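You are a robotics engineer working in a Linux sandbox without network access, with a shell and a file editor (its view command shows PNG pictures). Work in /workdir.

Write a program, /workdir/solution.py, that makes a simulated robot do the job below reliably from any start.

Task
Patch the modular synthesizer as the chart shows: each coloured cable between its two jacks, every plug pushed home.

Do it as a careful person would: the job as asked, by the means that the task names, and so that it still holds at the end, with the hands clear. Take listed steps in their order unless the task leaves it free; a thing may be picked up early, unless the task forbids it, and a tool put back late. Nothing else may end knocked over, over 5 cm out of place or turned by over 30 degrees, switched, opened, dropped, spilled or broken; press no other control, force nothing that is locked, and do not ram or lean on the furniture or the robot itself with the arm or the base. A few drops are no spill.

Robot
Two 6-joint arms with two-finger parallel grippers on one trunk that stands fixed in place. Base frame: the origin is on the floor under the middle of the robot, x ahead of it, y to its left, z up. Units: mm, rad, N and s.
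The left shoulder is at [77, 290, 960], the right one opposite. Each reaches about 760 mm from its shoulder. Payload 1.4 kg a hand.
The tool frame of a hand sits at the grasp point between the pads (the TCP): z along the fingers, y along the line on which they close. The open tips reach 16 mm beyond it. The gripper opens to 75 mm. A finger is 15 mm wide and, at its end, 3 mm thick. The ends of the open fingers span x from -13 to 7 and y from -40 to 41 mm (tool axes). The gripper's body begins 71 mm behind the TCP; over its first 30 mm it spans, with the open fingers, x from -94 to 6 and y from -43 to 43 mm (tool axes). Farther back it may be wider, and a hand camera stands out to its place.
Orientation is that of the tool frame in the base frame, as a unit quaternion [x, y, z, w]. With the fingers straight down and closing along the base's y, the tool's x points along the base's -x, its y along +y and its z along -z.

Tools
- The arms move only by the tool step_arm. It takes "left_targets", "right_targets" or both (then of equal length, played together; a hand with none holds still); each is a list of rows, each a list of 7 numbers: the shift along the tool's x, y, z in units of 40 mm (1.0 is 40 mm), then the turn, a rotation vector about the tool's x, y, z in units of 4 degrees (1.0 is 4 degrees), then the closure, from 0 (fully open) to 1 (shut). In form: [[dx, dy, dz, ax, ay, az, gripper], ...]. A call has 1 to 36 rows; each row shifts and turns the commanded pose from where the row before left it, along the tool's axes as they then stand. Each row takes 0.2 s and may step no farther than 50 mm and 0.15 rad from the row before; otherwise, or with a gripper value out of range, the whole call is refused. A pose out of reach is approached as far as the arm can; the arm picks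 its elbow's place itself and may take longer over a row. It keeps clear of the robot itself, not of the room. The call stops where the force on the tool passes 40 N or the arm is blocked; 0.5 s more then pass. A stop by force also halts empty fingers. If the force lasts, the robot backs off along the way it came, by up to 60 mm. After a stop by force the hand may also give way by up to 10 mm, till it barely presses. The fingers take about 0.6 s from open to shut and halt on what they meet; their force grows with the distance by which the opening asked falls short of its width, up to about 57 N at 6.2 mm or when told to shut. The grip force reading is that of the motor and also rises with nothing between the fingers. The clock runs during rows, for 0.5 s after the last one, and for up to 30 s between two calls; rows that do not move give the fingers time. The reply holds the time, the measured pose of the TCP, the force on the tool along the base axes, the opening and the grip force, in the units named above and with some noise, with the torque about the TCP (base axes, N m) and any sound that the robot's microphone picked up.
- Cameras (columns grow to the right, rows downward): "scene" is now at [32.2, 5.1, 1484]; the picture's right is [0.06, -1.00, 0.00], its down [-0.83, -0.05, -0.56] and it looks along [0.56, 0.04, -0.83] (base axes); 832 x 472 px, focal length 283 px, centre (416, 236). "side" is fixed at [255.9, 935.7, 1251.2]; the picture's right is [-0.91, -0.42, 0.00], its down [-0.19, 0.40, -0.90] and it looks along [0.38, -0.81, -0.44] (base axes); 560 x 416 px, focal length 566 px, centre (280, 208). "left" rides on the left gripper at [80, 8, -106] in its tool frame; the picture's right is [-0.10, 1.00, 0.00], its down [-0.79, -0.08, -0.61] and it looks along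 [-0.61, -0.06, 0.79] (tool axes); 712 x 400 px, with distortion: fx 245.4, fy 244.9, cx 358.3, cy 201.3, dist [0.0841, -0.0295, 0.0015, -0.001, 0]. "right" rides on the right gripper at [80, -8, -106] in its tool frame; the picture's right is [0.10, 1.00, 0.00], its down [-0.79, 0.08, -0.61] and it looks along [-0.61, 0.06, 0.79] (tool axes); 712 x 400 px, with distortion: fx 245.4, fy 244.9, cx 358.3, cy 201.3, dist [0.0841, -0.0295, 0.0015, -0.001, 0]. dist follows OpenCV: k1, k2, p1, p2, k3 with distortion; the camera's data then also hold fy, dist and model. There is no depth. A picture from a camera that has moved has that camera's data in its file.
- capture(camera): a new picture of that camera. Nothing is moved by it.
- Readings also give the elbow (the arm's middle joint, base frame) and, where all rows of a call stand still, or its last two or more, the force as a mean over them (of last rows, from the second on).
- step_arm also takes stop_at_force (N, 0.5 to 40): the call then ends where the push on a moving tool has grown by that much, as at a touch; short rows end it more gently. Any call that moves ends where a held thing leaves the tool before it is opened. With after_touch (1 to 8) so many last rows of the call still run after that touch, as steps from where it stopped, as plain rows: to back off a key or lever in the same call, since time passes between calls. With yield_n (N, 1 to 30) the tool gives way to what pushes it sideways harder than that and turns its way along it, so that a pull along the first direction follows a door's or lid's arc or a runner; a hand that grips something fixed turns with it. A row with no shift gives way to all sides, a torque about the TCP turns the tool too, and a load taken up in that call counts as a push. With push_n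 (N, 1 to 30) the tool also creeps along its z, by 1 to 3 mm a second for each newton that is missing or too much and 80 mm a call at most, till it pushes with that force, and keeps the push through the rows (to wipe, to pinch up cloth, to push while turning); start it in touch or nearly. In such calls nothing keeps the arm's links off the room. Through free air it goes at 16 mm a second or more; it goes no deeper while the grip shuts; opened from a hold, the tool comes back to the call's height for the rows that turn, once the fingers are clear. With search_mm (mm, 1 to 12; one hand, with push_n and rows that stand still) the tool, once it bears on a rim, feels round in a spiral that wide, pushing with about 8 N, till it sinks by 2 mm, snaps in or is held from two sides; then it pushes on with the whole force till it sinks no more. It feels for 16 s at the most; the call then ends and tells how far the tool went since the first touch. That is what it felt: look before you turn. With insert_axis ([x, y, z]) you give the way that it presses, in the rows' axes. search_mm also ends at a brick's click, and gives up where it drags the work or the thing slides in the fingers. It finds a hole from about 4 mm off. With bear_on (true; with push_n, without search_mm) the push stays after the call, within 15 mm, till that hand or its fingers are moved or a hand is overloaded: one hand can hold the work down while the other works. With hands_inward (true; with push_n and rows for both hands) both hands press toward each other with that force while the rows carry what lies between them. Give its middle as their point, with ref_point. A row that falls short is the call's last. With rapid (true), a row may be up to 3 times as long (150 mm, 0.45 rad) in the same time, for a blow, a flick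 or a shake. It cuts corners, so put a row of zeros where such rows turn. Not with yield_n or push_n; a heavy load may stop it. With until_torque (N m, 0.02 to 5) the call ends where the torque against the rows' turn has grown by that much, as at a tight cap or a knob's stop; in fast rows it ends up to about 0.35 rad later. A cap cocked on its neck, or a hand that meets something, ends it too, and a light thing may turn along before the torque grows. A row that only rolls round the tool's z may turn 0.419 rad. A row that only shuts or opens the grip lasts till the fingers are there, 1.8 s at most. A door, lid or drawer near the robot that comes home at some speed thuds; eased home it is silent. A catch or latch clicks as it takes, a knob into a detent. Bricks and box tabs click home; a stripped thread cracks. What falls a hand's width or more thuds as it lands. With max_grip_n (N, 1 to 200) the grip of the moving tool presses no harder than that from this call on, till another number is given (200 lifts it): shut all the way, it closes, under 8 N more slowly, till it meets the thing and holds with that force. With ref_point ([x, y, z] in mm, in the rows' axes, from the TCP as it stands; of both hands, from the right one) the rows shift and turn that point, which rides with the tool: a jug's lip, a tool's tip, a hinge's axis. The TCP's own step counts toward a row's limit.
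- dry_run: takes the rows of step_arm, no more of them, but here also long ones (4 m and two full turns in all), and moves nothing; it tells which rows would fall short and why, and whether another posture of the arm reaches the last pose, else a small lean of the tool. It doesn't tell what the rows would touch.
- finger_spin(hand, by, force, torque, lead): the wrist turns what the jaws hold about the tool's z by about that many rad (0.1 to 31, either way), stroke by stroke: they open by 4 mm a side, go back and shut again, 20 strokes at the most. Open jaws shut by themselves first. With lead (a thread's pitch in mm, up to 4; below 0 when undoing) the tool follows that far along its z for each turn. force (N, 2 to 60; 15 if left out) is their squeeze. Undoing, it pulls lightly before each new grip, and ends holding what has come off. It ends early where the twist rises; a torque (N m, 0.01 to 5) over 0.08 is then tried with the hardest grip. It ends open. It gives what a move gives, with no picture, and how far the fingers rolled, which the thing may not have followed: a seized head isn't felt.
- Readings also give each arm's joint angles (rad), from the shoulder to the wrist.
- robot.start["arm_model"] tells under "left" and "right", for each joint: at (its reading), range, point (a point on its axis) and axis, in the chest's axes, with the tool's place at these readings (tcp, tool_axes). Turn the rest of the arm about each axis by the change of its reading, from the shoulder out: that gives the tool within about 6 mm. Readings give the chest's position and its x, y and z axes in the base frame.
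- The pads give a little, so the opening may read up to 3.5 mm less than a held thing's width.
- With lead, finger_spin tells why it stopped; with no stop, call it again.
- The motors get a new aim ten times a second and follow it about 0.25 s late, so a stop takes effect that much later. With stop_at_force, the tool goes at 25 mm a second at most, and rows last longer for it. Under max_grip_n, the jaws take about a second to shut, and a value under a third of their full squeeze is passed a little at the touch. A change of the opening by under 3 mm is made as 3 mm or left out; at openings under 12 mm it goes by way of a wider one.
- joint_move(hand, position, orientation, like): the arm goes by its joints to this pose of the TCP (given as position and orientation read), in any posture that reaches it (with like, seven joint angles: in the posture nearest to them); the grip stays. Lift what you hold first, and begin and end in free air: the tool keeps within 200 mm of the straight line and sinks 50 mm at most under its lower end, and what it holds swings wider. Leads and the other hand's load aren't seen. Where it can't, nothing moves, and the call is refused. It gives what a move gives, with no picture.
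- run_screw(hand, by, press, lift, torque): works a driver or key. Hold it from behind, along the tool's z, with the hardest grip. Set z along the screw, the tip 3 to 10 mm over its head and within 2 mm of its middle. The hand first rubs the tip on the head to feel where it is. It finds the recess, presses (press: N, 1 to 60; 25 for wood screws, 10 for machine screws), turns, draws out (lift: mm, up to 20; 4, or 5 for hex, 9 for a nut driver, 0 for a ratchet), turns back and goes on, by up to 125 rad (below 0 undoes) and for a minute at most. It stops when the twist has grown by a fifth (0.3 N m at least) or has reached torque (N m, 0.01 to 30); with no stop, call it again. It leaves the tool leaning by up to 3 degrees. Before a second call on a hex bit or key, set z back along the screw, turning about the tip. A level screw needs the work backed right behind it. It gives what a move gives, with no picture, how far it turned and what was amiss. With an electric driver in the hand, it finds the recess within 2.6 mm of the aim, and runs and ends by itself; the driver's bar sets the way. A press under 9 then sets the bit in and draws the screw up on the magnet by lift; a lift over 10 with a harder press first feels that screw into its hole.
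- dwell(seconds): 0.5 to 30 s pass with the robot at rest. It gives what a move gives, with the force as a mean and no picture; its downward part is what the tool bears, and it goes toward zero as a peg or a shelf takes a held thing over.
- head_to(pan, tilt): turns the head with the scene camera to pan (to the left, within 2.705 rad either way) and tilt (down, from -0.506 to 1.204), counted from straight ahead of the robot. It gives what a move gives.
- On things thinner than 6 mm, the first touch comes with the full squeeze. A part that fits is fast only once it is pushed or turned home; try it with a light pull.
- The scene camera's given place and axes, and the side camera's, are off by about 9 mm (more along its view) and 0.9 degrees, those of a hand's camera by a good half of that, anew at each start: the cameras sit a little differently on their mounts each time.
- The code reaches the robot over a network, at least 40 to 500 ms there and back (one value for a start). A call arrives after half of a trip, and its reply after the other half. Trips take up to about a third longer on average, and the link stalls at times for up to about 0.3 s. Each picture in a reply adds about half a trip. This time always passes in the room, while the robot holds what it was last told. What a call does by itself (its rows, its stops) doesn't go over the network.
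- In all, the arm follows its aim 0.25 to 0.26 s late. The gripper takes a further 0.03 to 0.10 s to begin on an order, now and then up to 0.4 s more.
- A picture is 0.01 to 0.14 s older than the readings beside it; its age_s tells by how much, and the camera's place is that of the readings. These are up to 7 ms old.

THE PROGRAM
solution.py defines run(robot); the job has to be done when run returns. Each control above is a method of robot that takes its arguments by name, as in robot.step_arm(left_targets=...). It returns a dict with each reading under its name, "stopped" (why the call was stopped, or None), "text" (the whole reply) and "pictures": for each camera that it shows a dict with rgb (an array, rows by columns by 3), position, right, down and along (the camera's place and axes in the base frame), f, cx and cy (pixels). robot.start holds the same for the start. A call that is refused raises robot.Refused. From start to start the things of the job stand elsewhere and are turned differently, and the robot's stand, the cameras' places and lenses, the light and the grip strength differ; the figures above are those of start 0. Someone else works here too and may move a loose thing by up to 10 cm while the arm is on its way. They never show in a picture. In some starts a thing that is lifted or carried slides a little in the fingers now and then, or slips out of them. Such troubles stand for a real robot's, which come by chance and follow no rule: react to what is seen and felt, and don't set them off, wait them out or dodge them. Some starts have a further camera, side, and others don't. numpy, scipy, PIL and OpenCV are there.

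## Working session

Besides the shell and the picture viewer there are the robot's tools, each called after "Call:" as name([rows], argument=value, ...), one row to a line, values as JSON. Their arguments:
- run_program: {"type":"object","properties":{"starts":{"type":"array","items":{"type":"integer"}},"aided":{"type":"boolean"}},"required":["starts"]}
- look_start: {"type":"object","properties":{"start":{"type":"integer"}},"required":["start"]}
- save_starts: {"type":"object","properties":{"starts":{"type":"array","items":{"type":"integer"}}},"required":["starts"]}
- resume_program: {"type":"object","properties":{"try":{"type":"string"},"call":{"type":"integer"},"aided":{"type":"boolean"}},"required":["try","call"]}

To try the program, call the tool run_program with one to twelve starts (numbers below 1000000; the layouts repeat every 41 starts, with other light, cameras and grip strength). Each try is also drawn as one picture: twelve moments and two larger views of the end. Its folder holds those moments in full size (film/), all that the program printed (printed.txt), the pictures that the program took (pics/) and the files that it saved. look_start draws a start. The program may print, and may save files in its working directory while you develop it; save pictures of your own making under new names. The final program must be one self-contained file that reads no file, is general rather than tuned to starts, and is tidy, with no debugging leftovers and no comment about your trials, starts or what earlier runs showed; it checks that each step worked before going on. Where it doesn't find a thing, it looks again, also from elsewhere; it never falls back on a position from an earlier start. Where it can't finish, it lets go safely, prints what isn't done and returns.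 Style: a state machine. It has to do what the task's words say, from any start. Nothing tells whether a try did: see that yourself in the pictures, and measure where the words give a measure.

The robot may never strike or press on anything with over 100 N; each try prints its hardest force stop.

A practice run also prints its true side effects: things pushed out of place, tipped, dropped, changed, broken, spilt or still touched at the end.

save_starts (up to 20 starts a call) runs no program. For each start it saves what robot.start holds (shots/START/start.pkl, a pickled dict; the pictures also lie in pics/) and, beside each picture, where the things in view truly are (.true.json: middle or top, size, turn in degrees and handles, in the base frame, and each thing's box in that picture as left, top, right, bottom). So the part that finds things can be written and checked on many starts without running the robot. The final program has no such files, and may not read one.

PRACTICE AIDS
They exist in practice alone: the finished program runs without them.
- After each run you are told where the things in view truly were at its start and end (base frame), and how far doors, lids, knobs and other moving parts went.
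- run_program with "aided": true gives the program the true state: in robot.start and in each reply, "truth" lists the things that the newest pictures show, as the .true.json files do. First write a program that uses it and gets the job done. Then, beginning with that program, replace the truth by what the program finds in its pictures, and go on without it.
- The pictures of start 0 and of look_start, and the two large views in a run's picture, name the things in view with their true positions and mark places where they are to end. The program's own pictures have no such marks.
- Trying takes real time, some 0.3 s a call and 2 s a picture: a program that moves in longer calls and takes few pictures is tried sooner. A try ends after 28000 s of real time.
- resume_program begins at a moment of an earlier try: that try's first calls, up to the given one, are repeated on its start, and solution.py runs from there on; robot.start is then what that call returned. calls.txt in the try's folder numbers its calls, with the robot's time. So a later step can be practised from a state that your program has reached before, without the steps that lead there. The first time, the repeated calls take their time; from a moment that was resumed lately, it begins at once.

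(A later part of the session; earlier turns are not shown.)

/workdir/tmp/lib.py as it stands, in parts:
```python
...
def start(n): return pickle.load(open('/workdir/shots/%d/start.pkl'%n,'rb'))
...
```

Call:
run_program(starts=[844745,279210,248156,931959,268624,518956,405524,33059,489363,440628,651260,963129])

```text
start 844745: the program ran to its end; ended at 741 s after 468 calls; force stops 0; side effects: none; picture: runs/055_start844745/film.png
truly, at the start (base frame, mm): yellow synth cable middle [516.0, 24.0, 751.0]; yellow mini plug middle [409.0, 59.0, 754.0], turned -99.0 degrees; yellow mini plug middle [404.0, 24.0, 754.0], turned -99.0 degrees; red synth cable middle [505.0, -45.0, 751.0]; red mini plug middle [399.0, -10.0, 754.0], turned -99.0 degrees; red mini plug middle [393.0, -45.0, 754.0], turned -99.0 degrees; blue synth cable middle [484.0, -183.0, 751.0]; blue mini plug middle [377.0, -148.0, 754.0], turned -99.0 degrees; blue mini plug middle [371.0, -184.0, 754.0], turned -99.0 degrees; green synth cable middle [527.0, 93.0, 751.0]; green mini plug middle [420.0, 128.0, 754.0], turned -99.0 degrees; green mini plug middle [415.0, 93.0, 754.0], turned -99.0 degrees; purple synth cable middle [494.0, -114.0, 751.0]; purple mini plug middle [388.0, -79.0, 754.0], turned -99.0 degrees; purple mini plug middle [382.0, -115.0, 754.0], turned -99.0 degrees; modular gain knob middle [510.0, 218.0, 796.0], turned to 218.0 degrees (shut 0.0, open 270.0)
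truly, at the end (base frame, mm): yellow synth cable middle [528.0, 475.0, 831.0]; yellow mini plug middle [457.0, 443.0, 799.0], turned -11.0 degrees; yellow mini plug middle [467.0, 508.0, 799.0], turned 50.0 degrees; red synth cable middle [518.0, 404.0, 824.0]; red mini plug middle [447.0, 378.0, 799.0], turned -10.0 degrees; red mini plug middle [452.0, 411.0, 799.0], turned 52.0 degrees; blue synth cable middle [494.0, 300.0, 827.0]; blue mini plug middle [427.0, 247.0, 799.0], turned -17.0 degrees; blue mini plug middle [442.0, 345.0, 799.0], turned 50.0 degrees; green synth cable middle [513.0, 395.0, 815.0]; green mini plug middle [437.0, 313.0, 799.0], turned -13.0 degrees; green mini plug middle [506.0, 486.0, 799.0], turned 53.0 degrees; purple synth cable middle [511.0, 277.0, 819.0]; purple mini plug middle [466.0, 225.0, 799.0], turned -12.0 degrees; purple mini plug middle [432.0, 280.0, 799.0], turned 51.0 degrees; modular synthesizer middle [494.0, 354.0, 765.0], turned -99.0 degrees
truly, parts that move: modular gain knob turns from 0 (shut) to 270 (open) degrees: 218 at the start, 218 to 218 on the way, 218 at the end; modular decay knob turns from 0 (shut) to 270 (open) degrees: 181 at the start, 181 to 181 on the way, 181 at the end; modular cutoff knob turns from 0 (shut) to 270 (open) degrees: 144 at the start, 144 to 144 on the way, 144 at the end; modular tune knob turns from 0 (shut) to 270 (open) degrees: 107 at the start, 107 to 107 on the way, 107 at the end; modular tempo knob turns from 0 (shut) to 270 (open) degrees: 70 at the start, 70 to 70 on the way, 70 at the end
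The patch is complete.

start 279210: the program ran to its end; ended at 978 s after 513 calls; force stops 0; side effects: none; picture: runs/055_start279210/film.png
truly, at the start (base frame, mm): yellow synth cable middle [593.0, 30.0, 751.0]; yellow mini plug middle [482.0, 48.0, 754.0], turned -90.0 degrees; yellow mini plug middle [482.0, 12.0, 754.0], turned -90.0 degrees; red synth cable middle [593.0, -40.0, 751.0]; red mini plug middle [482.0, -22.0, 754.0], turned -90.0 degrees; red mini plug middle [482.0, -58.0, 754.0], turned -90.0 degrees; blue synth cable middle [594.0, -180.0, 751.0]; blue mini plug middle [483.0, -162.0, 754.0], turned -90.0 degrees; blue mini plug middle [483.0, -198.0, 754.0], turned -90.0 degrees; green synth cable middle [593.0, 100.0, 751.0]; green mini plug middle [482.0, 118.0, 754.0], turned -90.0 degrees; green mini plug middle [482.0, 82.0, 754.0], turned -90.0 degrees; purple synth cable middle [593.0, -110.0, 751.0]; purple mini plug middle [482.0, -92.0, 754.0], turned -90.0 degrees; purple mini plug middle [483.0, -128.0, 754.0], turned -90.0 degrees; modular gain knob middle [604.0, 214.0, 796.0], turned to 218.0 degrees (shut 0.0, open 270.0)
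truly, at the end (base frame, mm): yellow synth cable middle [551.0, 464.0, 835.0]; yellow mini plug middle [491.0, 416.0, 799.0], turned 4.0 degrees; yellow mini plug middle [482.0, 481.0, 799.0], turned 69.0 degrees; red synth cable middle [559.0, 397.0, 825.0]; red mini plug middle [500.0, 350.0, 799.0], turned 10.0 degrees; red mini plug middle [495.0, 383.0, 799.0], turned 59.0 degrees; blue synth cable middle [566.0, 288.0, 828.0]; blue mini plug middle [517.0, 220.0, 799.0], turned 16.0 degrees; blue mini plug middle [504.0, 318.0, 799.0], turned 76.0 degrees; green synth cable middle [557.0, 384.0, 815.0]; green mini plug middle [508.0, 285.0, 799.0], turned 14.0 degrees; green mini plug middle [526.0, 470.0, 799.0], turned 47.0 degrees; purple synth cable middle [589.0, 271.0, 820.0]; purple mini plug middle [561.0, 209.0, 799.0], turned 16.0 degrees; purple mini plug middle [513.0, 252.0, 799.0], turned 77.0 degrees; modular tempo knob middle [570.0, 476.0, 796.0], turned to 70.0 degrees (shut 0.0, open 270.0)
truly, parts that move: modular gain knob turns from 0 (shut) to 270 (open) degrees: 218 at the start, 218 to 218 on the way, 218 at the end; modular tempo knob turns from 0 (shut) to 270 (open) degrees: 70 at the start, 70 to 70 on the way, 70 at the end; modular decay knob turns from 0 (shut) to 270 (open) degrees: 181 at the start, 181 to 181 on the way, 181 at the end; modular cutoff knob turns from 0 (shut) to 270 (open) degrees: 144 at the start, 144 to 144 on the way, 144 at the end; modular tune knob turns from 0 (shut) to 270 (open) degrees: 107 at the start, 107 to 107 on the way, 107 at the end
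The patch is complete.

start 248156: the program ran to its end; ended at 789 s after 462 calls; force stops 0; side effects: none; picture: runs/055_start248156/film.png
truly, at the start (base frame, mm): yellow synth cable middle [579.0, 59.0, 751.0]; yellow mini plug middle [468.0, 75.0, 754.0], turned -89.0 degrees; yellow mini plug middle [469.0, 39.0, 754.0], turned -89.0 degrees; red synth cable middle [581.0, -11.0, 751.0]; red mini plug middle [469.0, 5.0, 754.0], turned -89.0 degrees; red mini plug middle [470.0, -31.0, 754.0], turned -89.0 degrees; blue synth cable middle [583.0, -151.0, 751.0]; blue mini plug middle [472.0, -135.0, 754.0], turned -89.0 degrees; blue mini plug middle [473.0, -171.0, 754.0], turned -89.0 degrees; green synth cable middle [578.0, 129.0, 751.0]; green mini plug middle [467.0, 145.0, 754.0], turned -89.0 degrees; green mini plug middle [467.0, 109.0, 754.0], turned -89.0 degrees; purple synth cable middle [582.0, -81.0, 751.0]; purple mini plug middle [471.0, -65.0, 754.0], turned -89.0 degrees; purple mini plug middle [471.0, -101.0, 754.0], turned -89.0 degrees; modular gain knob middle [624.0, 268.0, 796.0], turned to 218.0 degrees (shut 0.0, open 270.0)
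truly, at the end (base frame, mm): yellow synth cable middle [592.0, 521.0, 827.0]; yellow mini plug middle [528.0, 478.0, 799.0], turned 1.0 degrees; yellow mini plug middle [525.0, 544.0, 799.0], turned 62.0 degrees; red synth cable middle [596.0, 446.0, 825.0]; red mini plug middle [531.0, 412.0, 799.0], turned 3.0 degrees; red mini plug middle [530.0, 445.0, 799.0], turned 67.0 degrees; blue synth cable middle [591.0, 345.0, 830.0]; blue mini plug middle [537.0, 280.0, 799.0], turned 3.0 degrees; blue mini plug middle [533.0, 379.0, 799.0], turned 65.0 degrees; green synth cable middle [591.0, 440.0, 815.0]; green mini plug middle [534.0, 346.0, 799.0], turned -14.0 degrees; green mini plug middle [568.0, 529.0, 799.0], turned 50.0 degrees; purple synth cable middle [612.0, 327.0, 821.0]; purple mini plug middle [580.0, 266.0, 799.0], turned 9.0 degrees; purple mini plug middle [536.0, 313.0, 799.0], turned 67.0 degrees; modular synthesizer middle [582.0, 398.0, 765.0], turned -87.0 degrees
truly, parts that move: modular gain knob turns from 0 (shut) to 270 (open) degrees: 218 at the start, 218 to 218 on the way, 218 at the end; modular decay knob turns from 0 (shut) to 270 (open) degrees: 181 at the start, 181 to 181 on the way, 181 at the end; modular tempo knob turns from 0 (shut) to 270 (open) degrees: 70 at the start, 70 to 70 on the way, 70 at the end; modular tune knob turns from 0 (shut) to 270 (open) degrees: 107 at the start, 107 to 107 on the way, 107 at the end; modular cutoff knob turns from 0 (shut) to 270 (open) degrees: 144 at the start, 144 to 144 on the way, 144 at the end
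The patch is complete.

start 931959: the program ran to its end; ended at 829 s after 478 calls; force stops 0; side effects: none; picture: runs/055_start931959/film.png
truly, at the start (base frame, mm): yellow synth cable middle [587.0, -28.0, 751.0]; yellow mini plug middle [476.0, -10.0, 754.0], turned -90.0 degrees; yellow mini plug middle [476.0, -46.0, 754.0], turned -90.0 degrees; red synth cable middle [587.0, -98.0, 751.0]; red mini plug middle [476.0, -80.0, 754.0], turned -90.0 degrees; red mini plug middle [476.0, -116.0, 754.0], turned -90.0 degrees; blue synth cable middle [587.0, -238.0, 751.0]; blue mini plug middle [476.0, -220.0, 754.0], turned -90.0 degrees; blue mini plug middle [476.0, -256.0, 754.0], turned -90.0 degrees; green synth cable middle [587.0, 42.0, 751.0]; green mini plug middle [476.0, 60.0, 754.0], turned -90.0 degrees; green mini plug middle [476.0, 24.0, 754.0], turned -90.0 degrees; purple synth cable middle [587.0, -168.0, 751.0]; purple mini plug middle [476.0, -150.0, 754.0], turned -90.0 degrees; purple mini plug middle [476.0, -186.0, 754.0], turned -90.0 degrees; modular gain knob middle [601.0, 154.0, 796.0], turned to 218.0 degrees (shut 0.0, open 270.0)
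truly, at the end (base frame, mm): yellow synth cable middle [558.0, 406.0, 827.0]; yellow mini plug middle [497.0, 360.0, 799.0], turned 2.0 degrees; yellow mini plug middle [491.0, 426.0, 799.0], turned 68.0 degrees; red synth cable middle [562.0, 340.0, 826.0]; red mini plug middle [502.0, 295.0, 799.0], turned 13.0 degrees; red mini plug middle [499.0, 327.0, 799.0], turned 75.0 degrees; blue synth cable middle [566.0, 229.0, 827.0]; blue mini plug middle [514.0, 163.0, 799.0], turned 12.0 degrees; blue mini plug middle [505.0, 262.0, 799.0], turned 81.0 degrees; green synth cable middle [561.0, 325.0, 815.0]; green mini plug middle [508.0, 229.0, 799.0], turned 4.0 degrees; green mini plug middle [534.0, 413.0, 799.0], turned 71.0 degrees; purple synth cable middle [589.0, 212.0, 820.0]; purple mini plug middle [557.0, 150.0, 799.0], turned 10.0 degrees; purple mini plug middle [511.0, 196.0, 799.0], turned 73.0 degrees; modular tempo knob middle [578.0, 417.0, 796.0], turned to 70.0 degrees (shut 0.0, open 270.0)
truly, parts that move: modular gain knob turns from 0 (shut) to 270 (open) degrees: 218 at the start, 218 to 218 on the way, 218 at the end; modular tempo knob turns from 0 (shut) to 270 (open) degrees: 70 at the start, 70 to 70 on the way, 70 at the end; modular decay knob turns from 0 (shut) to 270 (open) degrees: 181 at the start, 181 to 181 on the way, 181 at the end; modular tune knob turns from 0 (shut) to 270 (open) degrees: 107 at the start, 107 to 107 on the way, 107 at the end; modular cutoff knob turns from 0 (shut) to 270 (open) degrees: 144 at the start, 144 to 144 on the way, 144 at the end
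The patch is complete.

start 268624: the program ran to its end; ended at 745 s after 462 calls; force stops 0; side effects: none; picture: runs/055_start268624/film.png
truly, at the start (base frame, mm): yellow synth cable middle [477.0, -29.0, 751.0]; yellow mini plug middle [367.0, -6.0, 754.0], turned -93.0 degrees; yellow mini plug middle [365.0, -42.0, 754.0], turned -93.0 degrees; red synth cable middle [474.0, -99.0, 751.0]; red mini plug middle [364.0, -76.0, 754.0], turned -93.0 degrees; red mini plug middle [362.0, -112.0, 754.0], turned -93.0 degrees; blue synth cable middle [467.0, -239.0, 751.0]; blue mini plug middle [357.0, -216.0, 754.0], turned -93.0 degrees; blue mini plug middle [355.0, -252.0, 754.0], turned -93.0 degrees; green synth cable middle [481.0, 40.0, 751.0]; green mini plug middle [371.0, 64.0, 754.0], turned -93.0 degrees; green mini plug middle [369.0, 28.0, 754.0], turned -93.0 degrees; purple synth cable middle [470.0, -169.0, 751.0]; purple mini plug middle [360.0, -146.0, 754.0], turned -93.0 degrees; purple mini plug middle [358.0, -182.0, 754.0], turned -93.0 degrees; cable board middle [447.0, -98.0, 744.0], turned -93.0 degrees
truly, at the end (base frame, mm): yellow synth cable middle [495.0, 417.0, 827.0]; yellow mini plug middle [442.0, 361.0, 799.0], turned 16.0 degrees; yellow mini plug middle [425.0, 424.0, 799.0], turned 82.0 degrees; red synth cable middle [512.0, 349.0, 826.0]; red mini plug middle [459.0, 297.0, 799.0], turned 18.0 degrees; red mini plug middle [451.0, 329.0, 799.0], turned 83.0 degrees; blue synth cable middle [534.0, 244.0, 827.0]; blue mini plug middle [494.0, 170.0, 799.0], turned 15.0 degrees; blue mini plug middle [468.0, 265.0, 799.0], turned 87.0 degrees; green synth cable middle [510.0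, 337.0, 814.0]; green mini plug middle [476.0, 233.0, 799.0], turned 18.0 degrees; green mini plug middle [470.0, 419.0, 799.0], turned 76.0 degrees; purple synth cable middle [558.0, 231.0, 820.0]; purple mini plug middle [539.0, 165.0, 799.0], turned 14.0 degrees; purple mini plug middle [485.0, 201.0, 799.0], turned 78.0 degrees; modular tempo knob middle [512.0, 431.0, 796.0], turned to 70.0 degrees (shut 0.0, open 270.0)
truly, parts that move: modular tempo knob turns from 0 (shut) to 270 (open) degrees: 70 at the start, 70 to 70 on the way, 70 at the end; modular gain knob turns from 0 (shut) to 270 (open) degrees: 218 at the start, 218 to 218 on the way, 218 at the end; modular decay knob turns from 0 (shut) to 270 (open) degrees: 181 at the start, 181 to 181 on the way, 181 at the end; modular tune knob turns from 0 (shut) to 270 (open) degrees: 107 at the start, 107 to 107 on the way, 107 at the end; modular cutoff knob turns from 0 (shut) to 270 (open) degrees: 144 at the start, 144 to 144 on the way, 144 at the end
The patch is complete.

start 518956: the program ran to its end; ended at 821 s after 578 calls; force stops 0; side effects: none; picture: runs/055_start518956/film.png
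truly, at the start (base frame, mm): yellow synth cable middle [530.0, -65.0, 751.0]; yellow mini plug middle [419.0, -51.0, 754.0], turned -88.0 degrees; yellow mini plug middle [420.0, -87.0, 754.0], turned -88.0 degrees; red synth cable middle [533.0, -134.0, 751.0]; red mini plug middle [421.0, -121.0, 754.0], turned -88.0 degrees; red mini plug middle [423.0, -157.0, 754.0], turned -88.0 degrees; blue synth cable middle [538.0, -274.0, 751.0]; blue mini plug middle [426.0, -261.0, 754.0], turned -88.0 degrees; blue mini plug middle [428.0, -296.0, 754.0], turned -88.0 degrees; green synth cable middle [528.0, 5.0, 751.0]; green mini plug middle [416.0, 19.0, 754.0], turned -88.0 degrees; green mini plug middle [417.0, -17.0, 754.0], turned -88.0 degrees; purple synth cable middle [535.0, -204.0, 751.0]; purple mini plug middle [424.0, -191.0, 754.0], turned -88.0 degrees; purple mini plug middle [425.0, -227.0, 754.0], turned -88.0 degrees; modular gain knob middle [491.0, 143.0, 796.0], turned to 218.0 degrees (shut 0.0, open 270.0)
truly, at the end (base frame, mm): yellow synth cable middle [561.0, 396.0, 835.0]; yellow mini plug middle [484.0, 374.0, 799.0], turned -21.0 degrees; yellow mini plug middle [506.0, 436.0, 799.0], turned 42.0 degrees; red synth cable middle [535.0, 324.0, 825.0]; red mini plug middle [461.0, 312.0, 799.0], turned -22.0 degrees; red mini plug middle [472.0, 343.0, 799.0], turned 35.0 degrees; blue synth cable middle [490.0, 228.0, 829.0]; blue mini plug middle [416.0, 188.0, 799.0], turned -15.0 degrees; blue mini plug middle [450.0, 281.0, 799.0], turned 46.0 degrees; green synth cable middle [529.0, 319.0, 816.0]; green mini plug middle [438.0, 250.0, 799.0], turned -18.0 degrees; green mini plug middle [540.0, 406.0, 799.0], turned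 39.0 degrees; purple synth cable middle [503.0, 203.0, 821.0]; purple mini plug middle [449.0, 158.0, 799.0], turned -17.0 degrees; purple mini plug middle [427.0, 219.0, 799.0], turned 47.0 degrees; modular synthesizer middle [502.0, 280.0, 765.0], turned -110.0 degrees
truly, parts that move: modular gain knob turns from 0 (shut) to 270 (open) degrees: 218 at the start, 218 to 218 on the way, 218 at the end; modular cutoff knob turns from 0 (shut) to 270 (open) degrees: 144 at the start, 144 to 144 on the way, 144 at the end; modular decay knob turns from 0 (shut) to 270 (open) degrees: 181 at the start, 181 to 181 on the way, 181 at the end; modular tune knob turns from 0 (shut) to 270 (open) degrees: 107 at the start, 107 to 107 on the way, 107 at the end; modular tempo knob turns from 0 (shut) to 270 (open) degrees: 70 at the start, 70 to 70 on the way, 70 at the end
The patch is complete.

start 405524: the program ran to its end; ended at 923 s after 467 calls; force stops 0; side effects: none; picture: runs/055_start405524/film.png
truly, at the start (base frame, mm): yellow synth cable middle [458.0, -60.0, 751.0]; yellow mini plug middle [347.0, -40.0, 754.0], turned -91.0 degrees; yellow mini plug middle [346.0, -76.0, 754.0], turned -91.0 degrees; red synth cable middle [456.0, -130.0, 751.0]; red mini plug middle [346.0, -110.0, 754.0], turned -91.0 degrees; red mini plug middle [345.0, -146.0, 754.0], turned -91.0 degrees; blue synth cable middle [454.0, -270.0, 751.0]; blue mini plug middle [343.0, -250.0, 754.0], turned -91.0 degrees; blue mini plug middle [343.0, -286.0, 754.0], turned -91.0 degrees; green synth cable middle [459.0, 10.0, 751.0]; green mini plug middle [348.0, 30.0, 754.0], turned -91.0 degrees; green mini plug middle [348.0, -6.0, 754.0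], turned -91.0 degrees; purple synth cable middle [455.0, -200.0, 751.0]; purple mini plug middle [345.0, -180.0, 754.0], turned -91.0 degrees; purple mini plug middle [344.0, -216.0, 754.0], turned -91.0 degrees; cable board middle [429.0, -129.0, 744.0], turned -91.0 degrees
truly, at the end (base frame, mm): yellow synth cable middle [482.0, 399.0, 829.0]; yellow mini plug middle [416.0, 359.0, 799.0], turned -3.0 degrees; yellow mini plug middle [416.0, 425.0, 799.0], turned 65.0 degrees; red synth cable middle [480.0, 332.0, 825.0]; red mini plug middle [417.0, 293.0, 799.0], turned -8.0 degrees; red mini plug middle [416.0, 326.0, 799.0], turned 65.0 degrees; blue synth cable middle [476.0, 223.0, 826.0]; blue mini plug middle [417.0, 161.0, 799.0], turned -4.0 degrees; blue mini plug middle [417.0, 260.0, 799.0], turned 62.0 degrees; green synth cable middle [477.0, 319.0, 814.0]; green mini plug middle [417.0, 227.0, 799.0], turned -6.0 degrees; green mini plug middle [458.0, 409.0, 799.0], turned 60.0 degrees; purple synth cable middle [496.0, 203.0, 819.0]; purple mini plug middle [459.0, 145.0, 799.0], turned -7.0 degrees; purple mini plug middle [417.0, 194.0, 799.0], turned 67.0 degrees; modular tempo knob middle [502.0, 409.0, 796.0], turned to 70.0 degrees (shut 0.0, open 270.0)
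truly, parts that move: modular tempo knob turns from 0 (shut) to 270 (open) degrees: 70 at the start, 70 to 70 on the way, 70 at the end; modular decay knob turns from 0 (shut) to 270 (open) degrees: 181 at the start, 181 to 181 on the way, 181 at the end; modular tune knob turns from 0 (shut) to 270 (open) degrees: 107 at the start, 107 to 107 on the way, 107 at the end; modular cutoff knob turns from 0 (shut) to 270 (open) degrees: 144 at the start, 144 to 144 on the way, 144 at the end; modular gain knob turns from 0 (shut) to 270 (open) degrees: 218 at the start, 218 to 218 on the way, 218 at the end
The patch is complete.

start 33059: the program ran to its end; ended at 851 s after 482 calls; force stops 0; side effects: none; picture: runs/055_start33059/film.png
truly, at the start (base frame, mm): yellow synth cable middle [559.0, -73.0, 751.0]; yellow mini plug middle [447.0, -68.0, 754.0], turned -83.0 degrees; yellow mini plug middle [451.0, -103.0, 754.0], turned -83.0 degrees; red synth cable middle [567.0, -142.0, 751.0]; red mini plug middle [455.0, -137.0, 754.0], turned -83.0 degrees; red mini plug middle [459.0, -173.0, 754.0], turned -83.0 degrees; blue synth cable middle [583.0, -281.0, 751.0]; blue mini plug middle [471.0, -276.0, 754.0], turned -83.0 degrees; blue mini plug middle [475.0, -312.0, 754.0], turned -83.0 degrees; green synth cable middle [551.0, -3.0, 751.0]; green mini plug middle [439.0, 2.0, 754.0], turned -83.0 degrees; green mini plug middle [443.0, -34.0, 754.0], turned -83.0 degrees; purple synth cable middle [575.0, -212.0, 751.0]; purple mini plug middle [463.0, -207.0, 754.0], turned -83.0 degrees; purple mini plug middle [467.0, -242.0, 754.0], turned -83.0 degrees; modular gain knob middle [618.0, 141.0, 796.0], turned to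 218.0 degrees (shut 0.0, open 270.0)
truly, at the end (base frame, mm): yellow synth cable middle [568.0, 392.0, 828.0]; yellow mini plug middle [507.0, 344.0, 799.0], turned 12.0 degrees; yellow mini plug middle [499.0, 409.0, 799.0], turned 77.0 degrees; red synth cable middle [574.0, 323.0, 826.0]; red mini plug middle [515.0, 278.0, 799.0], turned 8.0 degrees; red mini plug middle [511.0, 311.0, 799.0], turned 73.0 degrees; blue synth cable middle [580.0, 216.0, 830.0]; blue mini plug middle [531.0, 147.0, 799.0], turned 10.0 degrees; blue mini plug middle [519.0, 245.0, 799.0], turned 71.0 degrees; green synth cable middle [572.0, 311.0, 814.0]; green mini plug middle [523.0, 213.0, 799.0], turned 4.0 degrees; green mini plug middle [543.0, 398.0, 799.0], turned 69.0 degrees; purple synth cable middle [602.0, 198.0, 822.0]; purple mini plug middle [575.0, 136.0, 799.0], turned 19.0 degrees; purple mini plug middle [527.0, 180.0, 799.0], turned 80.0 degrees; modular tempo knob middle [586.0, 403.0, 796.0], turned to 70.0 degrees (shut 0.0, open 270.0)
truly, parts that move: modular gain knob turns from 0 (shut) to 270 (open) degrees: 218 at the start, 218 to 218 on the way, 218 at the end; modular tempo knob turns from 0 (shut) to 270 (open) degrees: 70 at the start, 70 to 70 on the way, 70 at the end; modular tune knob turns from 0 (shut) to 270 (open) degrees: 107 at the start, 107 to 107 on the way, 107 at the end; modular cutoff knob turns from 0 (shut) to 270 (open) degrees: 144 at the start, 144 to 144 on the way, 144 at the end; modular decay knob turns from 0 (shut) to 270 (open) degrees: 181 at the start, 181 to 181 on the way, 181 at the end
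The patch is complete.

start 489363: the program ran to its end; ended at 795 s after 486 calls; force stops 0; side effects: none; picture: runs/055_start489363/film.png
truly, at the start (base frame, mm): yellow synth cable middle [496.0, -60.0, 751.0]; yellow mini plug middle [384.0, -51.0, 754.0], turned -85.0 degrees; yellow mini plug middle [387.0, -87.0, 754.0], turned -85.0 degrees; red synth cable middle [502.0, -129.0, 751.0]; red mini plug middle [390.0, -121.0, 754.0], turned -85.0 degrees; red mini plug middle [393.0, -156.0, 754.0], turned -85.0 degrees; blue synth cable middle [514.0, -269.0, 751.0]; blue mini plug middle [401.0, -260.0, 754.0], turned -85.0 degrees; blue mini plug middle [404.0, -296.0, 754.0], turned -85.0 degrees; green synth cable middle [490.0, 10.0, 751.0]; green mini plug middle [378.0, 19.0, 754.0], turned -85.0 degrees; green mini plug middle [381.0, -17.0, 754.0], turned -85.0 degrees; purple synth cable middle [508.0, -199.0, 751.0]; purple mini plug middle [396.0, -190.0, 754.0], turned -85.0 degrees; purple mini plug middle [399.0, -226.0, 754.0], turned -85.0 degrees; cable board middle [475.0, -132.0, 744.0], turned -85.0 degrees
truly, at the end (base frame, mm): yellow synth cable middle [518.0, 384.0, 833.0]; yellow mini plug middle [463.0, 328.0, 799.0], turned 2.0 degrees; yellow mini plug middle [449.0, 393.0, 799.0], turned 62.0 degrees; red synth cable middle [533.0, 313.0, 825.0]; red mini plug middle [477.0, 264.0, 799.0], turned 10.0 degrees; red mini plug middle [470.0, 296.0, 799.0], turned 75.0 degrees; blue synth cable middle [554.0, 205.0, 838.0]; blue mini plug middle [505.0, 135.0, 799.0], turned 11.0 degrees; blue mini plug middle [484.0, 231.0, 799.0], turned 73.0 degrees; green synth cable middle [531.0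, 301.0, 815.0]; green mini plug middle [491.0, 199.0, 799.0], turned 9.0 degrees; green mini plug middle [494.0, 386.0, 799.0], turned 69.0 degrees; purple synth cable middle [570.0, 194.0, 823.0]; purple mini plug middle [550.0, 128.0, 799.0], turned 17.0 degrees; purple mini plug middle [498.0, 167.0, 799.0], turned 79.0 degrees; modular tempo knob middle [537.0, 395.0, 796.0], turned to 70.0 degrees (shut 0.0, open 270.0)
truly, parts that move: modular tempo knob turns from 0 (shut) to 270 (open) degrees: 70 at the start, 70 to 70 on the way, 70 at the end; modular tune knob turns from 0 (shut) to 270 (open) degrees: 107 at the start, 107 to 107 on the way, 107 at the end; modular decay knob turns from 0 (shut) to 270 (open) degrees: 181 at the start, 181 to 181 on the way, 181 at the end; modular cutoff knob turns from 0 (shut) to 270 (open) degrees: 144 at the start, 144 to 144 on the way, 144 at the end; modular gain knob turns from 0 (shut) to 270 (open) degrees: 218 at the start, 218 to 218 on the way, 218 at the end
The patch is complete.

start 440628: the program ran to its end; ended at 864 s after 547 calls; force stops 0; side effects: none; picture: runs/055_start440628/film.png
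truly, at the start (base frame, mm): yellow synth cable middle [545.0, -34.0, 751.0]; yellow mini plug middle [434.0, -22.0, 754.0], turned -87.0 degrees; yellow mini plug middle [435.0, -58.0, 754.0], turned -87.0 degrees; red synth cable middle [549.0, -104.0, 751.0]; red mini plug middle [437.0, -92.0, 754.0], turned -87.0 degrees; red mini plug middle [439.0, -128.0, 754.0], turned -87.0 degrees; blue synth cable middle [556.0, -244.0, 751.0]; blue mini plug middle [444.0, -232.0, 754.0], turned -87.0 degrees; blue mini plug middle [446.0, -268.0, 754.0], turned -87.0 degrees; green synth cable middle [542.0, 35.0, 751.0]; green mini plug middle [430.0, 48.0, 754.0], turned -87.0 degrees; green mini plug middle [432.0, 12.0, 754.0], turned -87.0 degrees; purple synth cable middle [552.0, -174.0, 751.0]; purple mini plug middle [441.0, -162.0, 754.0], turned -87.0 degrees; purple mini plug middle [442.0, -198.0, 754.0], turned -87.0 degrees; modular gain knob middle [504.0, 155.0, 796.0], turned to 218.0 degrees (shut 0.0, open 270.0)
truly, at the end (base frame, mm): yellow synth cable middle [552.0, 406.0, 827.0]; yellow mini plug middle [477.0, 385.0, 799.0], turned -15.0 degrees; yellow mini plug middle [494.0, 448.0, 799.0], turned 56.0 degrees; red synth cable middle [532.0, 339.0, 825.0]; red mini plug middle [460.0, 321.0, 799.0], turned -12.0 degrees; red mini plug middle [468.0, 353.0, 799.0], turned 53.0 degrees; blue synth cable middle [498.0, 237.0, 827.0]; blue mini plug middle [426.0, 193.0, 799.0], turned -10.0 degrees; blue mini plug middle [451.0, 289.0, 799.0], turned 63.0 degrees; green synth cable middle [527.0, 332.0, 815.0]; green mini plug middle [443.0, 257.0, 799.0], turned -14.0 degrees; green mini plug middle [530.0, 421.0, 799.0], turned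 48.0 degrees; purple synth cable middle [512.0, 212.0, 819.0]; purple mini plug middle [462.0, 166.0, 799.0], turned -18.0 degrees; purple mini plug middle [434.0, 225.0, 799.0], turned 51.0 degrees; modular synthesizer middle [504.0, 292.0, 765.0], turned -105.0 degrees
truly, parts that move: modular gain knob turns from 0 (shut) to 270 (open) degrees: 218 at the start, 218 to 218 on the way, 218 at the end; modular cutoff knob turns from 0 (shut) to 270 (open) degrees: 144 at the start, 144 to 144 on the way, 144 at the end; modular tempo knob turns from 0 (shut) to 270 (open) degrees: 70 at the start, 70 to 70 on the way, 70 at the end; modular decay knob turns from 0 (shut) to 270 (open) degrees: 181 at the start, 181 to 181 on the way, 181 at the end; modular tune knob turns from 0 (shut) to 270 (open) degrees: 107 at the start, 107 to 107 on the way, 107 at the end
The patch is complete.

start 651260: the program ran to its end; ended at 783 s after 536 calls; force stops 0; side effects: none; picture: runs/055_start651260/film.png
truly, at the start (base frame, mm): yellow synth cable middle [529.0, 50.0, 751.0]; yellow mini plug middle [421.0, 83.0, 754.0], turned -98.0 degrees; yellow mini plug middle [417.0, 47.0, 754.0], turned -98.0 degrees; red synth cable middle [520.0, -19.0, 751.0]; red mini plug middle [412.0, 13.0, 754.0], turned -98.0 degrees; red mini plug middle [407.0, -22.0, 754.0], turned -98.0 degrees; blue synth cable middle [501.0, -158.0, 751.0]; blue mini plug middle [394.0, -125.0, 754.0], turned -98.0 degrees; blue mini plug middle [389.0, -161.0, 754.0], turned -98.0 degrees; green synth cable middle [538.0, 120.0, 751.0]; green mini plug middle [431.0, 152.0, 754.0], turned -98.0 degrees; green mini plug middle [426.0, 117.0, 754.0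], turned -98.0 degrees; purple synth cable middle [510.0, -88.0, 751.0]; purple mini plug middle [403.0, -56.0, 754.0], turned -98.0 degrees; purple mini plug middle [398.0, -92.0, 754.0], turned -98.0 degrees; cable board middle [493.0, -16.0, 744.0], turned -98.0 degrees
truly, at the end (base frame, mm): yellow synth cable middle [497.0, 511.0, 823.0]; yellow mini plug middle [430.0, 472.0, 799.0], turned -3.0 degrees; yellow mini plug middle [436.0, 538.0, 799.0], turned 54.0 degrees; red synth cable middle [491.0, 441.0, 824.0]; red mini plug middle [424.0, 406.0, 799.0], turned -16.0 degrees; red mini plug middle [427.0, 439.0, 799.0], turned 56.0 degrees; blue synth cable middle [475.0, 332.0, 829.0]; blue mini plug middle [413.0, 275.0, 799.0], turned -10.0 degrees; blue mini plug middle [421.0, 373.0, 799.0], turned 56.0 degrees; green synth cable middle [482.0, 431.0, 817.0]; green mini plug middle [476.0, 518.0, 799.0], turned 1.0 degrees; green mini plug middle [419.0, 341.0, 799.0], turned -8.0 degrees; purple synth cable middle [494.0, 311.0, 821.0]; purple mini plug middle [453.0, 255.0, 799.0], turned -7.0 degrees; purple mini plug middle [416.0, 308.0, 799.0], turned 59.0 degrees; modular synthesizer middle [473.0, 386.0, 765.0], turned -95.0 degrees
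truly, parts that move: modular decay knob turns from 0 (shut) to 270 (open) degrees: 181 at the start, 181 to 181 on the way, 181 at the end; modular cutoff knob turns from 0 (shut) to 270 (open) degrees: 144 at the start, 144 to 144 on the way, 144 at the end; modular gain knob turns from 0 (shut) to 270 (open) degrees: 218 at the start, 218 to 218 on the way, 218 at the end; modular tune knob turns from 0 (shut) to 270 (open) degrees: 107 at the start, 107 to 107 on the way, 107 at the end; modular tempo knob turns from 0 (shut) to 270 (open) degrees: 70 at the start, 70 to 70 on the way, 70 at the end
The patch is complete.

start 963129: the program ran to its end; ended at 748 s after 492 calls; force stops 0; side effects: none; picture: runs/055_start963129/film.png
truly, at the start (base frame, mm): yellow synth cable middle [594.0, -30.0, 751.0]; yellow mini plug middle [484.0, -6.0, 754.0], turned -93.0 degrees; yellow mini plug middle [482.0, -42.0, 754.0], turned -93.0 degrees; red synth cable middle [590.0, -100.0, 751.0]; red mini plug middle [480.0, -76.0, 754.0], turned -93.0 degrees; red mini plug middle [478.0, -112.0, 754.0], turned -93.0 degrees; blue synth cable middle [582.0, -240.0, 751.0]; blue mini plug middle [472.0, -216.0, 754.0], turned -93.0 degrees; blue mini plug middle [470.0, -252.0, 754.0], turned -93.0 degrees; green synth cable middle [598.0, 40.0, 751.0]; green mini plug middle [488.0, 64.0, 754.0], turned -93.0 degrees; green mini plug middle [486.0, 28.0, 754.0], turned -93.0 degrees; purple synth cable middle [586.0, -170.0, 751.0]; purple mini plug middle [476.0, -146.0, 754.0], turned -93.0 degrees; purple mini plug middle [474.0, -182.0, 754.0], turned -93.0 degrees; cable board middle [563.0, -99.0, 744.0], turned -93.0 degrees
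truly, at the end (base frame, mm): yellow synth cable middle [541.0, 423.0, 831.0]; yellow mini plug middle [477.0, 380.0, 799.0], turned 5.0 degrees; yellow mini plug middle [475.0, 446.0, 799.0], turned 67.0 degrees; red synth cable middle [542.0, 352.0, 826.0]; red mini plug middle [479.0, 314.0, 799.0], turned 2.0 degrees; red mini plug middle [478.0, 347.0, 799.0], turned 62.0 degrees; blue synth cable middle [538.0, 246.0, 828.0]; blue mini plug middle [482.0, 182.0, 799.0], turned 6.0 degrees; blue mini plug middle [480.0, 281.0, 799.0], turned 75.0 degrees; green synth cable middle [541.0, 341.0, 815.0]; green mini plug middle [481.0, 248.0, 799.0], turned 6.0 degrees; green mini plug middle [518.0, 430.0, 799.0], turned 38.0 degrees; purple synth cable middle [559.0, 227.0, 821.0]; purple mini plug middle [525.0, 166.0, 799.0], turned 6.0 degrees; purple mini plug middle [482.0, 215.0, 799.0], turned 69.0 degrees; modular tempo knob middle [562.0, 431.0, 796.0], turned to 70.0 degrees (shut 0.0, open 270.0)
truly, parts that move: modular tempo knob turns from 0 (shut) to 270 (open) degrees: 70 at the start, 70 to 70 on the way, 70 at the end; modular decay knob turns from 0 (shut) to 270 (open) degrees: 181 at the start, 181 to 181 on the way, 181 at the end; modular gain knob turns from 0 (shut) to 270 (open) degrees: 218 at the start, 218 to 218 on the way, 218 at the end; modular tune knob turns from 0 (shut) to 270 (open) degrees: 107 at the start, 107 to 107 on the way, 107 at the end; modular cutoff knob turns from 0 (shut) to 270 (open) degrees: 144 at the start, 144 to 144 on the way, 144 at the end
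The patch is complete.
```

```bash
cd /workdir; for f in runs/055_*/printed.txt; do echo "$f: $(tr '\n' '|' < $f)"; done
```

```text
runs/055_start248156/printed.txt: The patch is complete.|
runs/055_start268624/printed.txt: The patch is complete.|
runs/055_start279210/printed.txt: The patch is complete.|
runs/055_start33059/printed.txt: The patch is complete.|
runs/055_start405524/printed.txt: The patch is complete.|
runs/055_start440628/printed.txt: The patch is complete.|
runs/055_start489363/printed.txt: The patch is complete.|
runs/055_start518956/printed.txt: The patch is complete.|
runs/055_start651260/printed.txt: The patch is complete.|
runs/055_start844745/printed.txt: The patch is complete.|
runs/055_start931959/printed.txt: The patch is complete.|
runs/055_start963129/printed.txt: The patch is complete.|
```

View /workdir/runs/055_start651260/film.png

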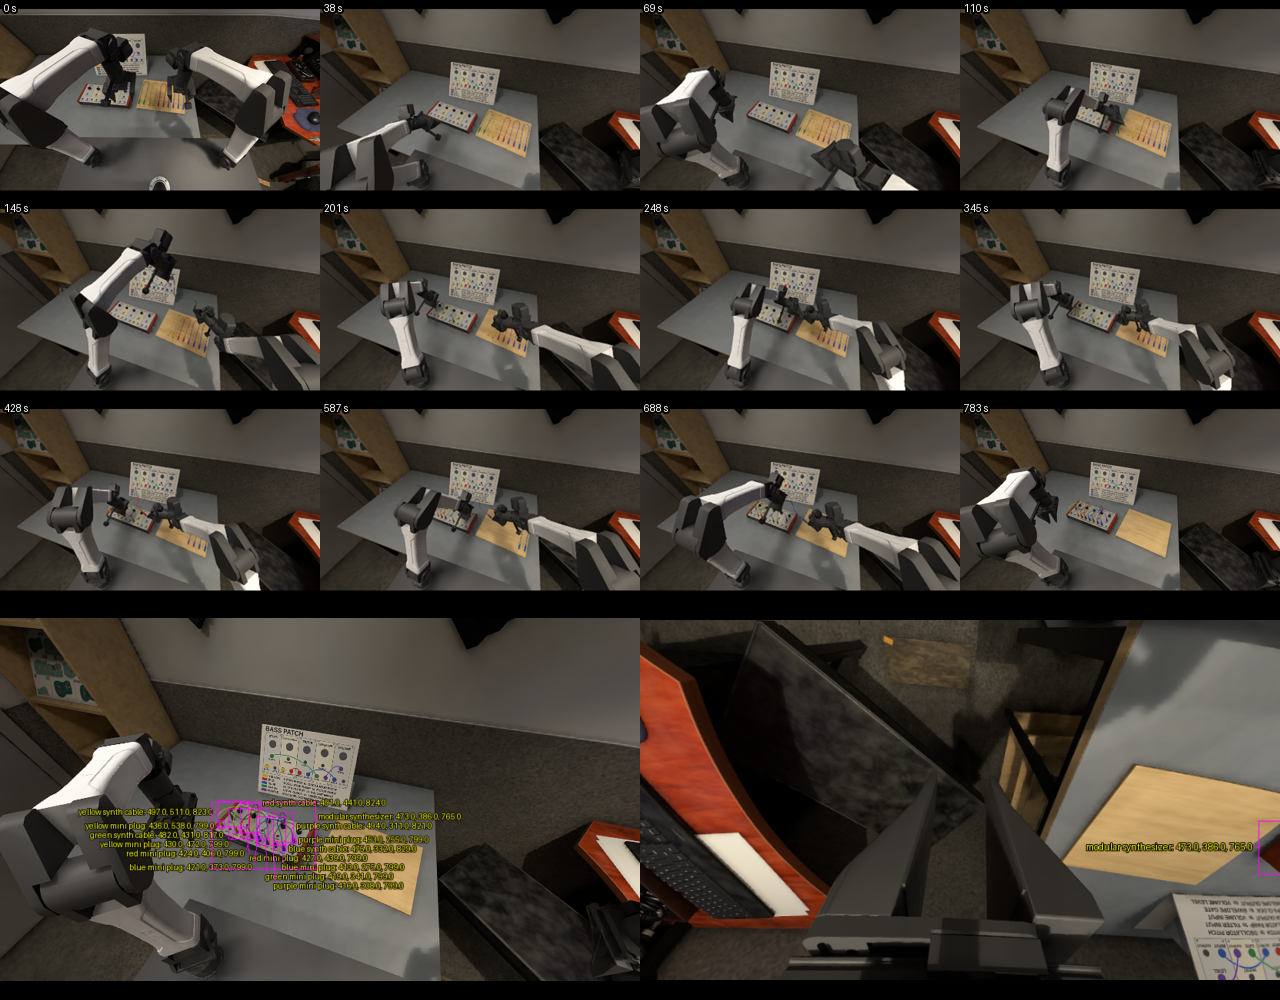

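```bash
cd /workdir; python3 - <<'EOF'
import glob, re, random
tried={int(re.search(r'start(\d+)',d).group(1)) for d in glob.glob('runs/*_start*')}
random.seed(77)
out=[]
for lay in [4,4,40,2,7,11,17,25,31,36,38]:
    while True:
        s=41*random.randrange(100,24000)+lay
        if s not in tried and s not in out: out.append(s); break
print(out)
EOF
cmp solution.py tmp/final_v3.py && echo same; sed -n 1,30p solution.py; tail -12 solution.py
```

```text
[343625, 441943, 269205, 327182, 263555, 158681, 396815, 643930, 753652, 825448, 323610]
same
"""Patches the modular synthesizer as its chart shows.

The head camera finds the synthesizer and reads the chart. Views of the panel then tell how the hands and their
cameras truly lie. Cable by cable, the right hand picks up a plug by its pin and holds it out; the left hand takes it
by its body, feels for the jack and pushes it home. At the end every plug is looked at once more.

Units are mm, N and degrees unless stated otherwise."""
import copy
from contextlib import suppress
from itertools import combinations, product

import cv2
import numpy as np
from scipy.optimize import least_squares
from scipy.spatial.transform import Rotation

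# ---------------------------------------------------------------- geometry

UP = np.array([0.0, 0.0, 1.0])


def turn(vector):
    """The rotation matrix of a rotation vector (rad)."""
    return cv2.Rodrigues(np.asarray(vector, float))[0]


def turn_vector(matrix):
    return Rotation.from_matrix(matrix).as_rotvec()



    def report(self):
        for side in SIDES:
            self.rig.open(side, 30)
        missing = ", ".join(f"{colour} in {jack}" for colour, jacks in self.patch.items()
                            for jack in jacks if jack not in self.plugged)
        print("The patch is complete." if self.patch and not missing else f"Not done: {missing or 'the whole patch'}")
        return None


def run(robot):
    Job(robot).work()
```

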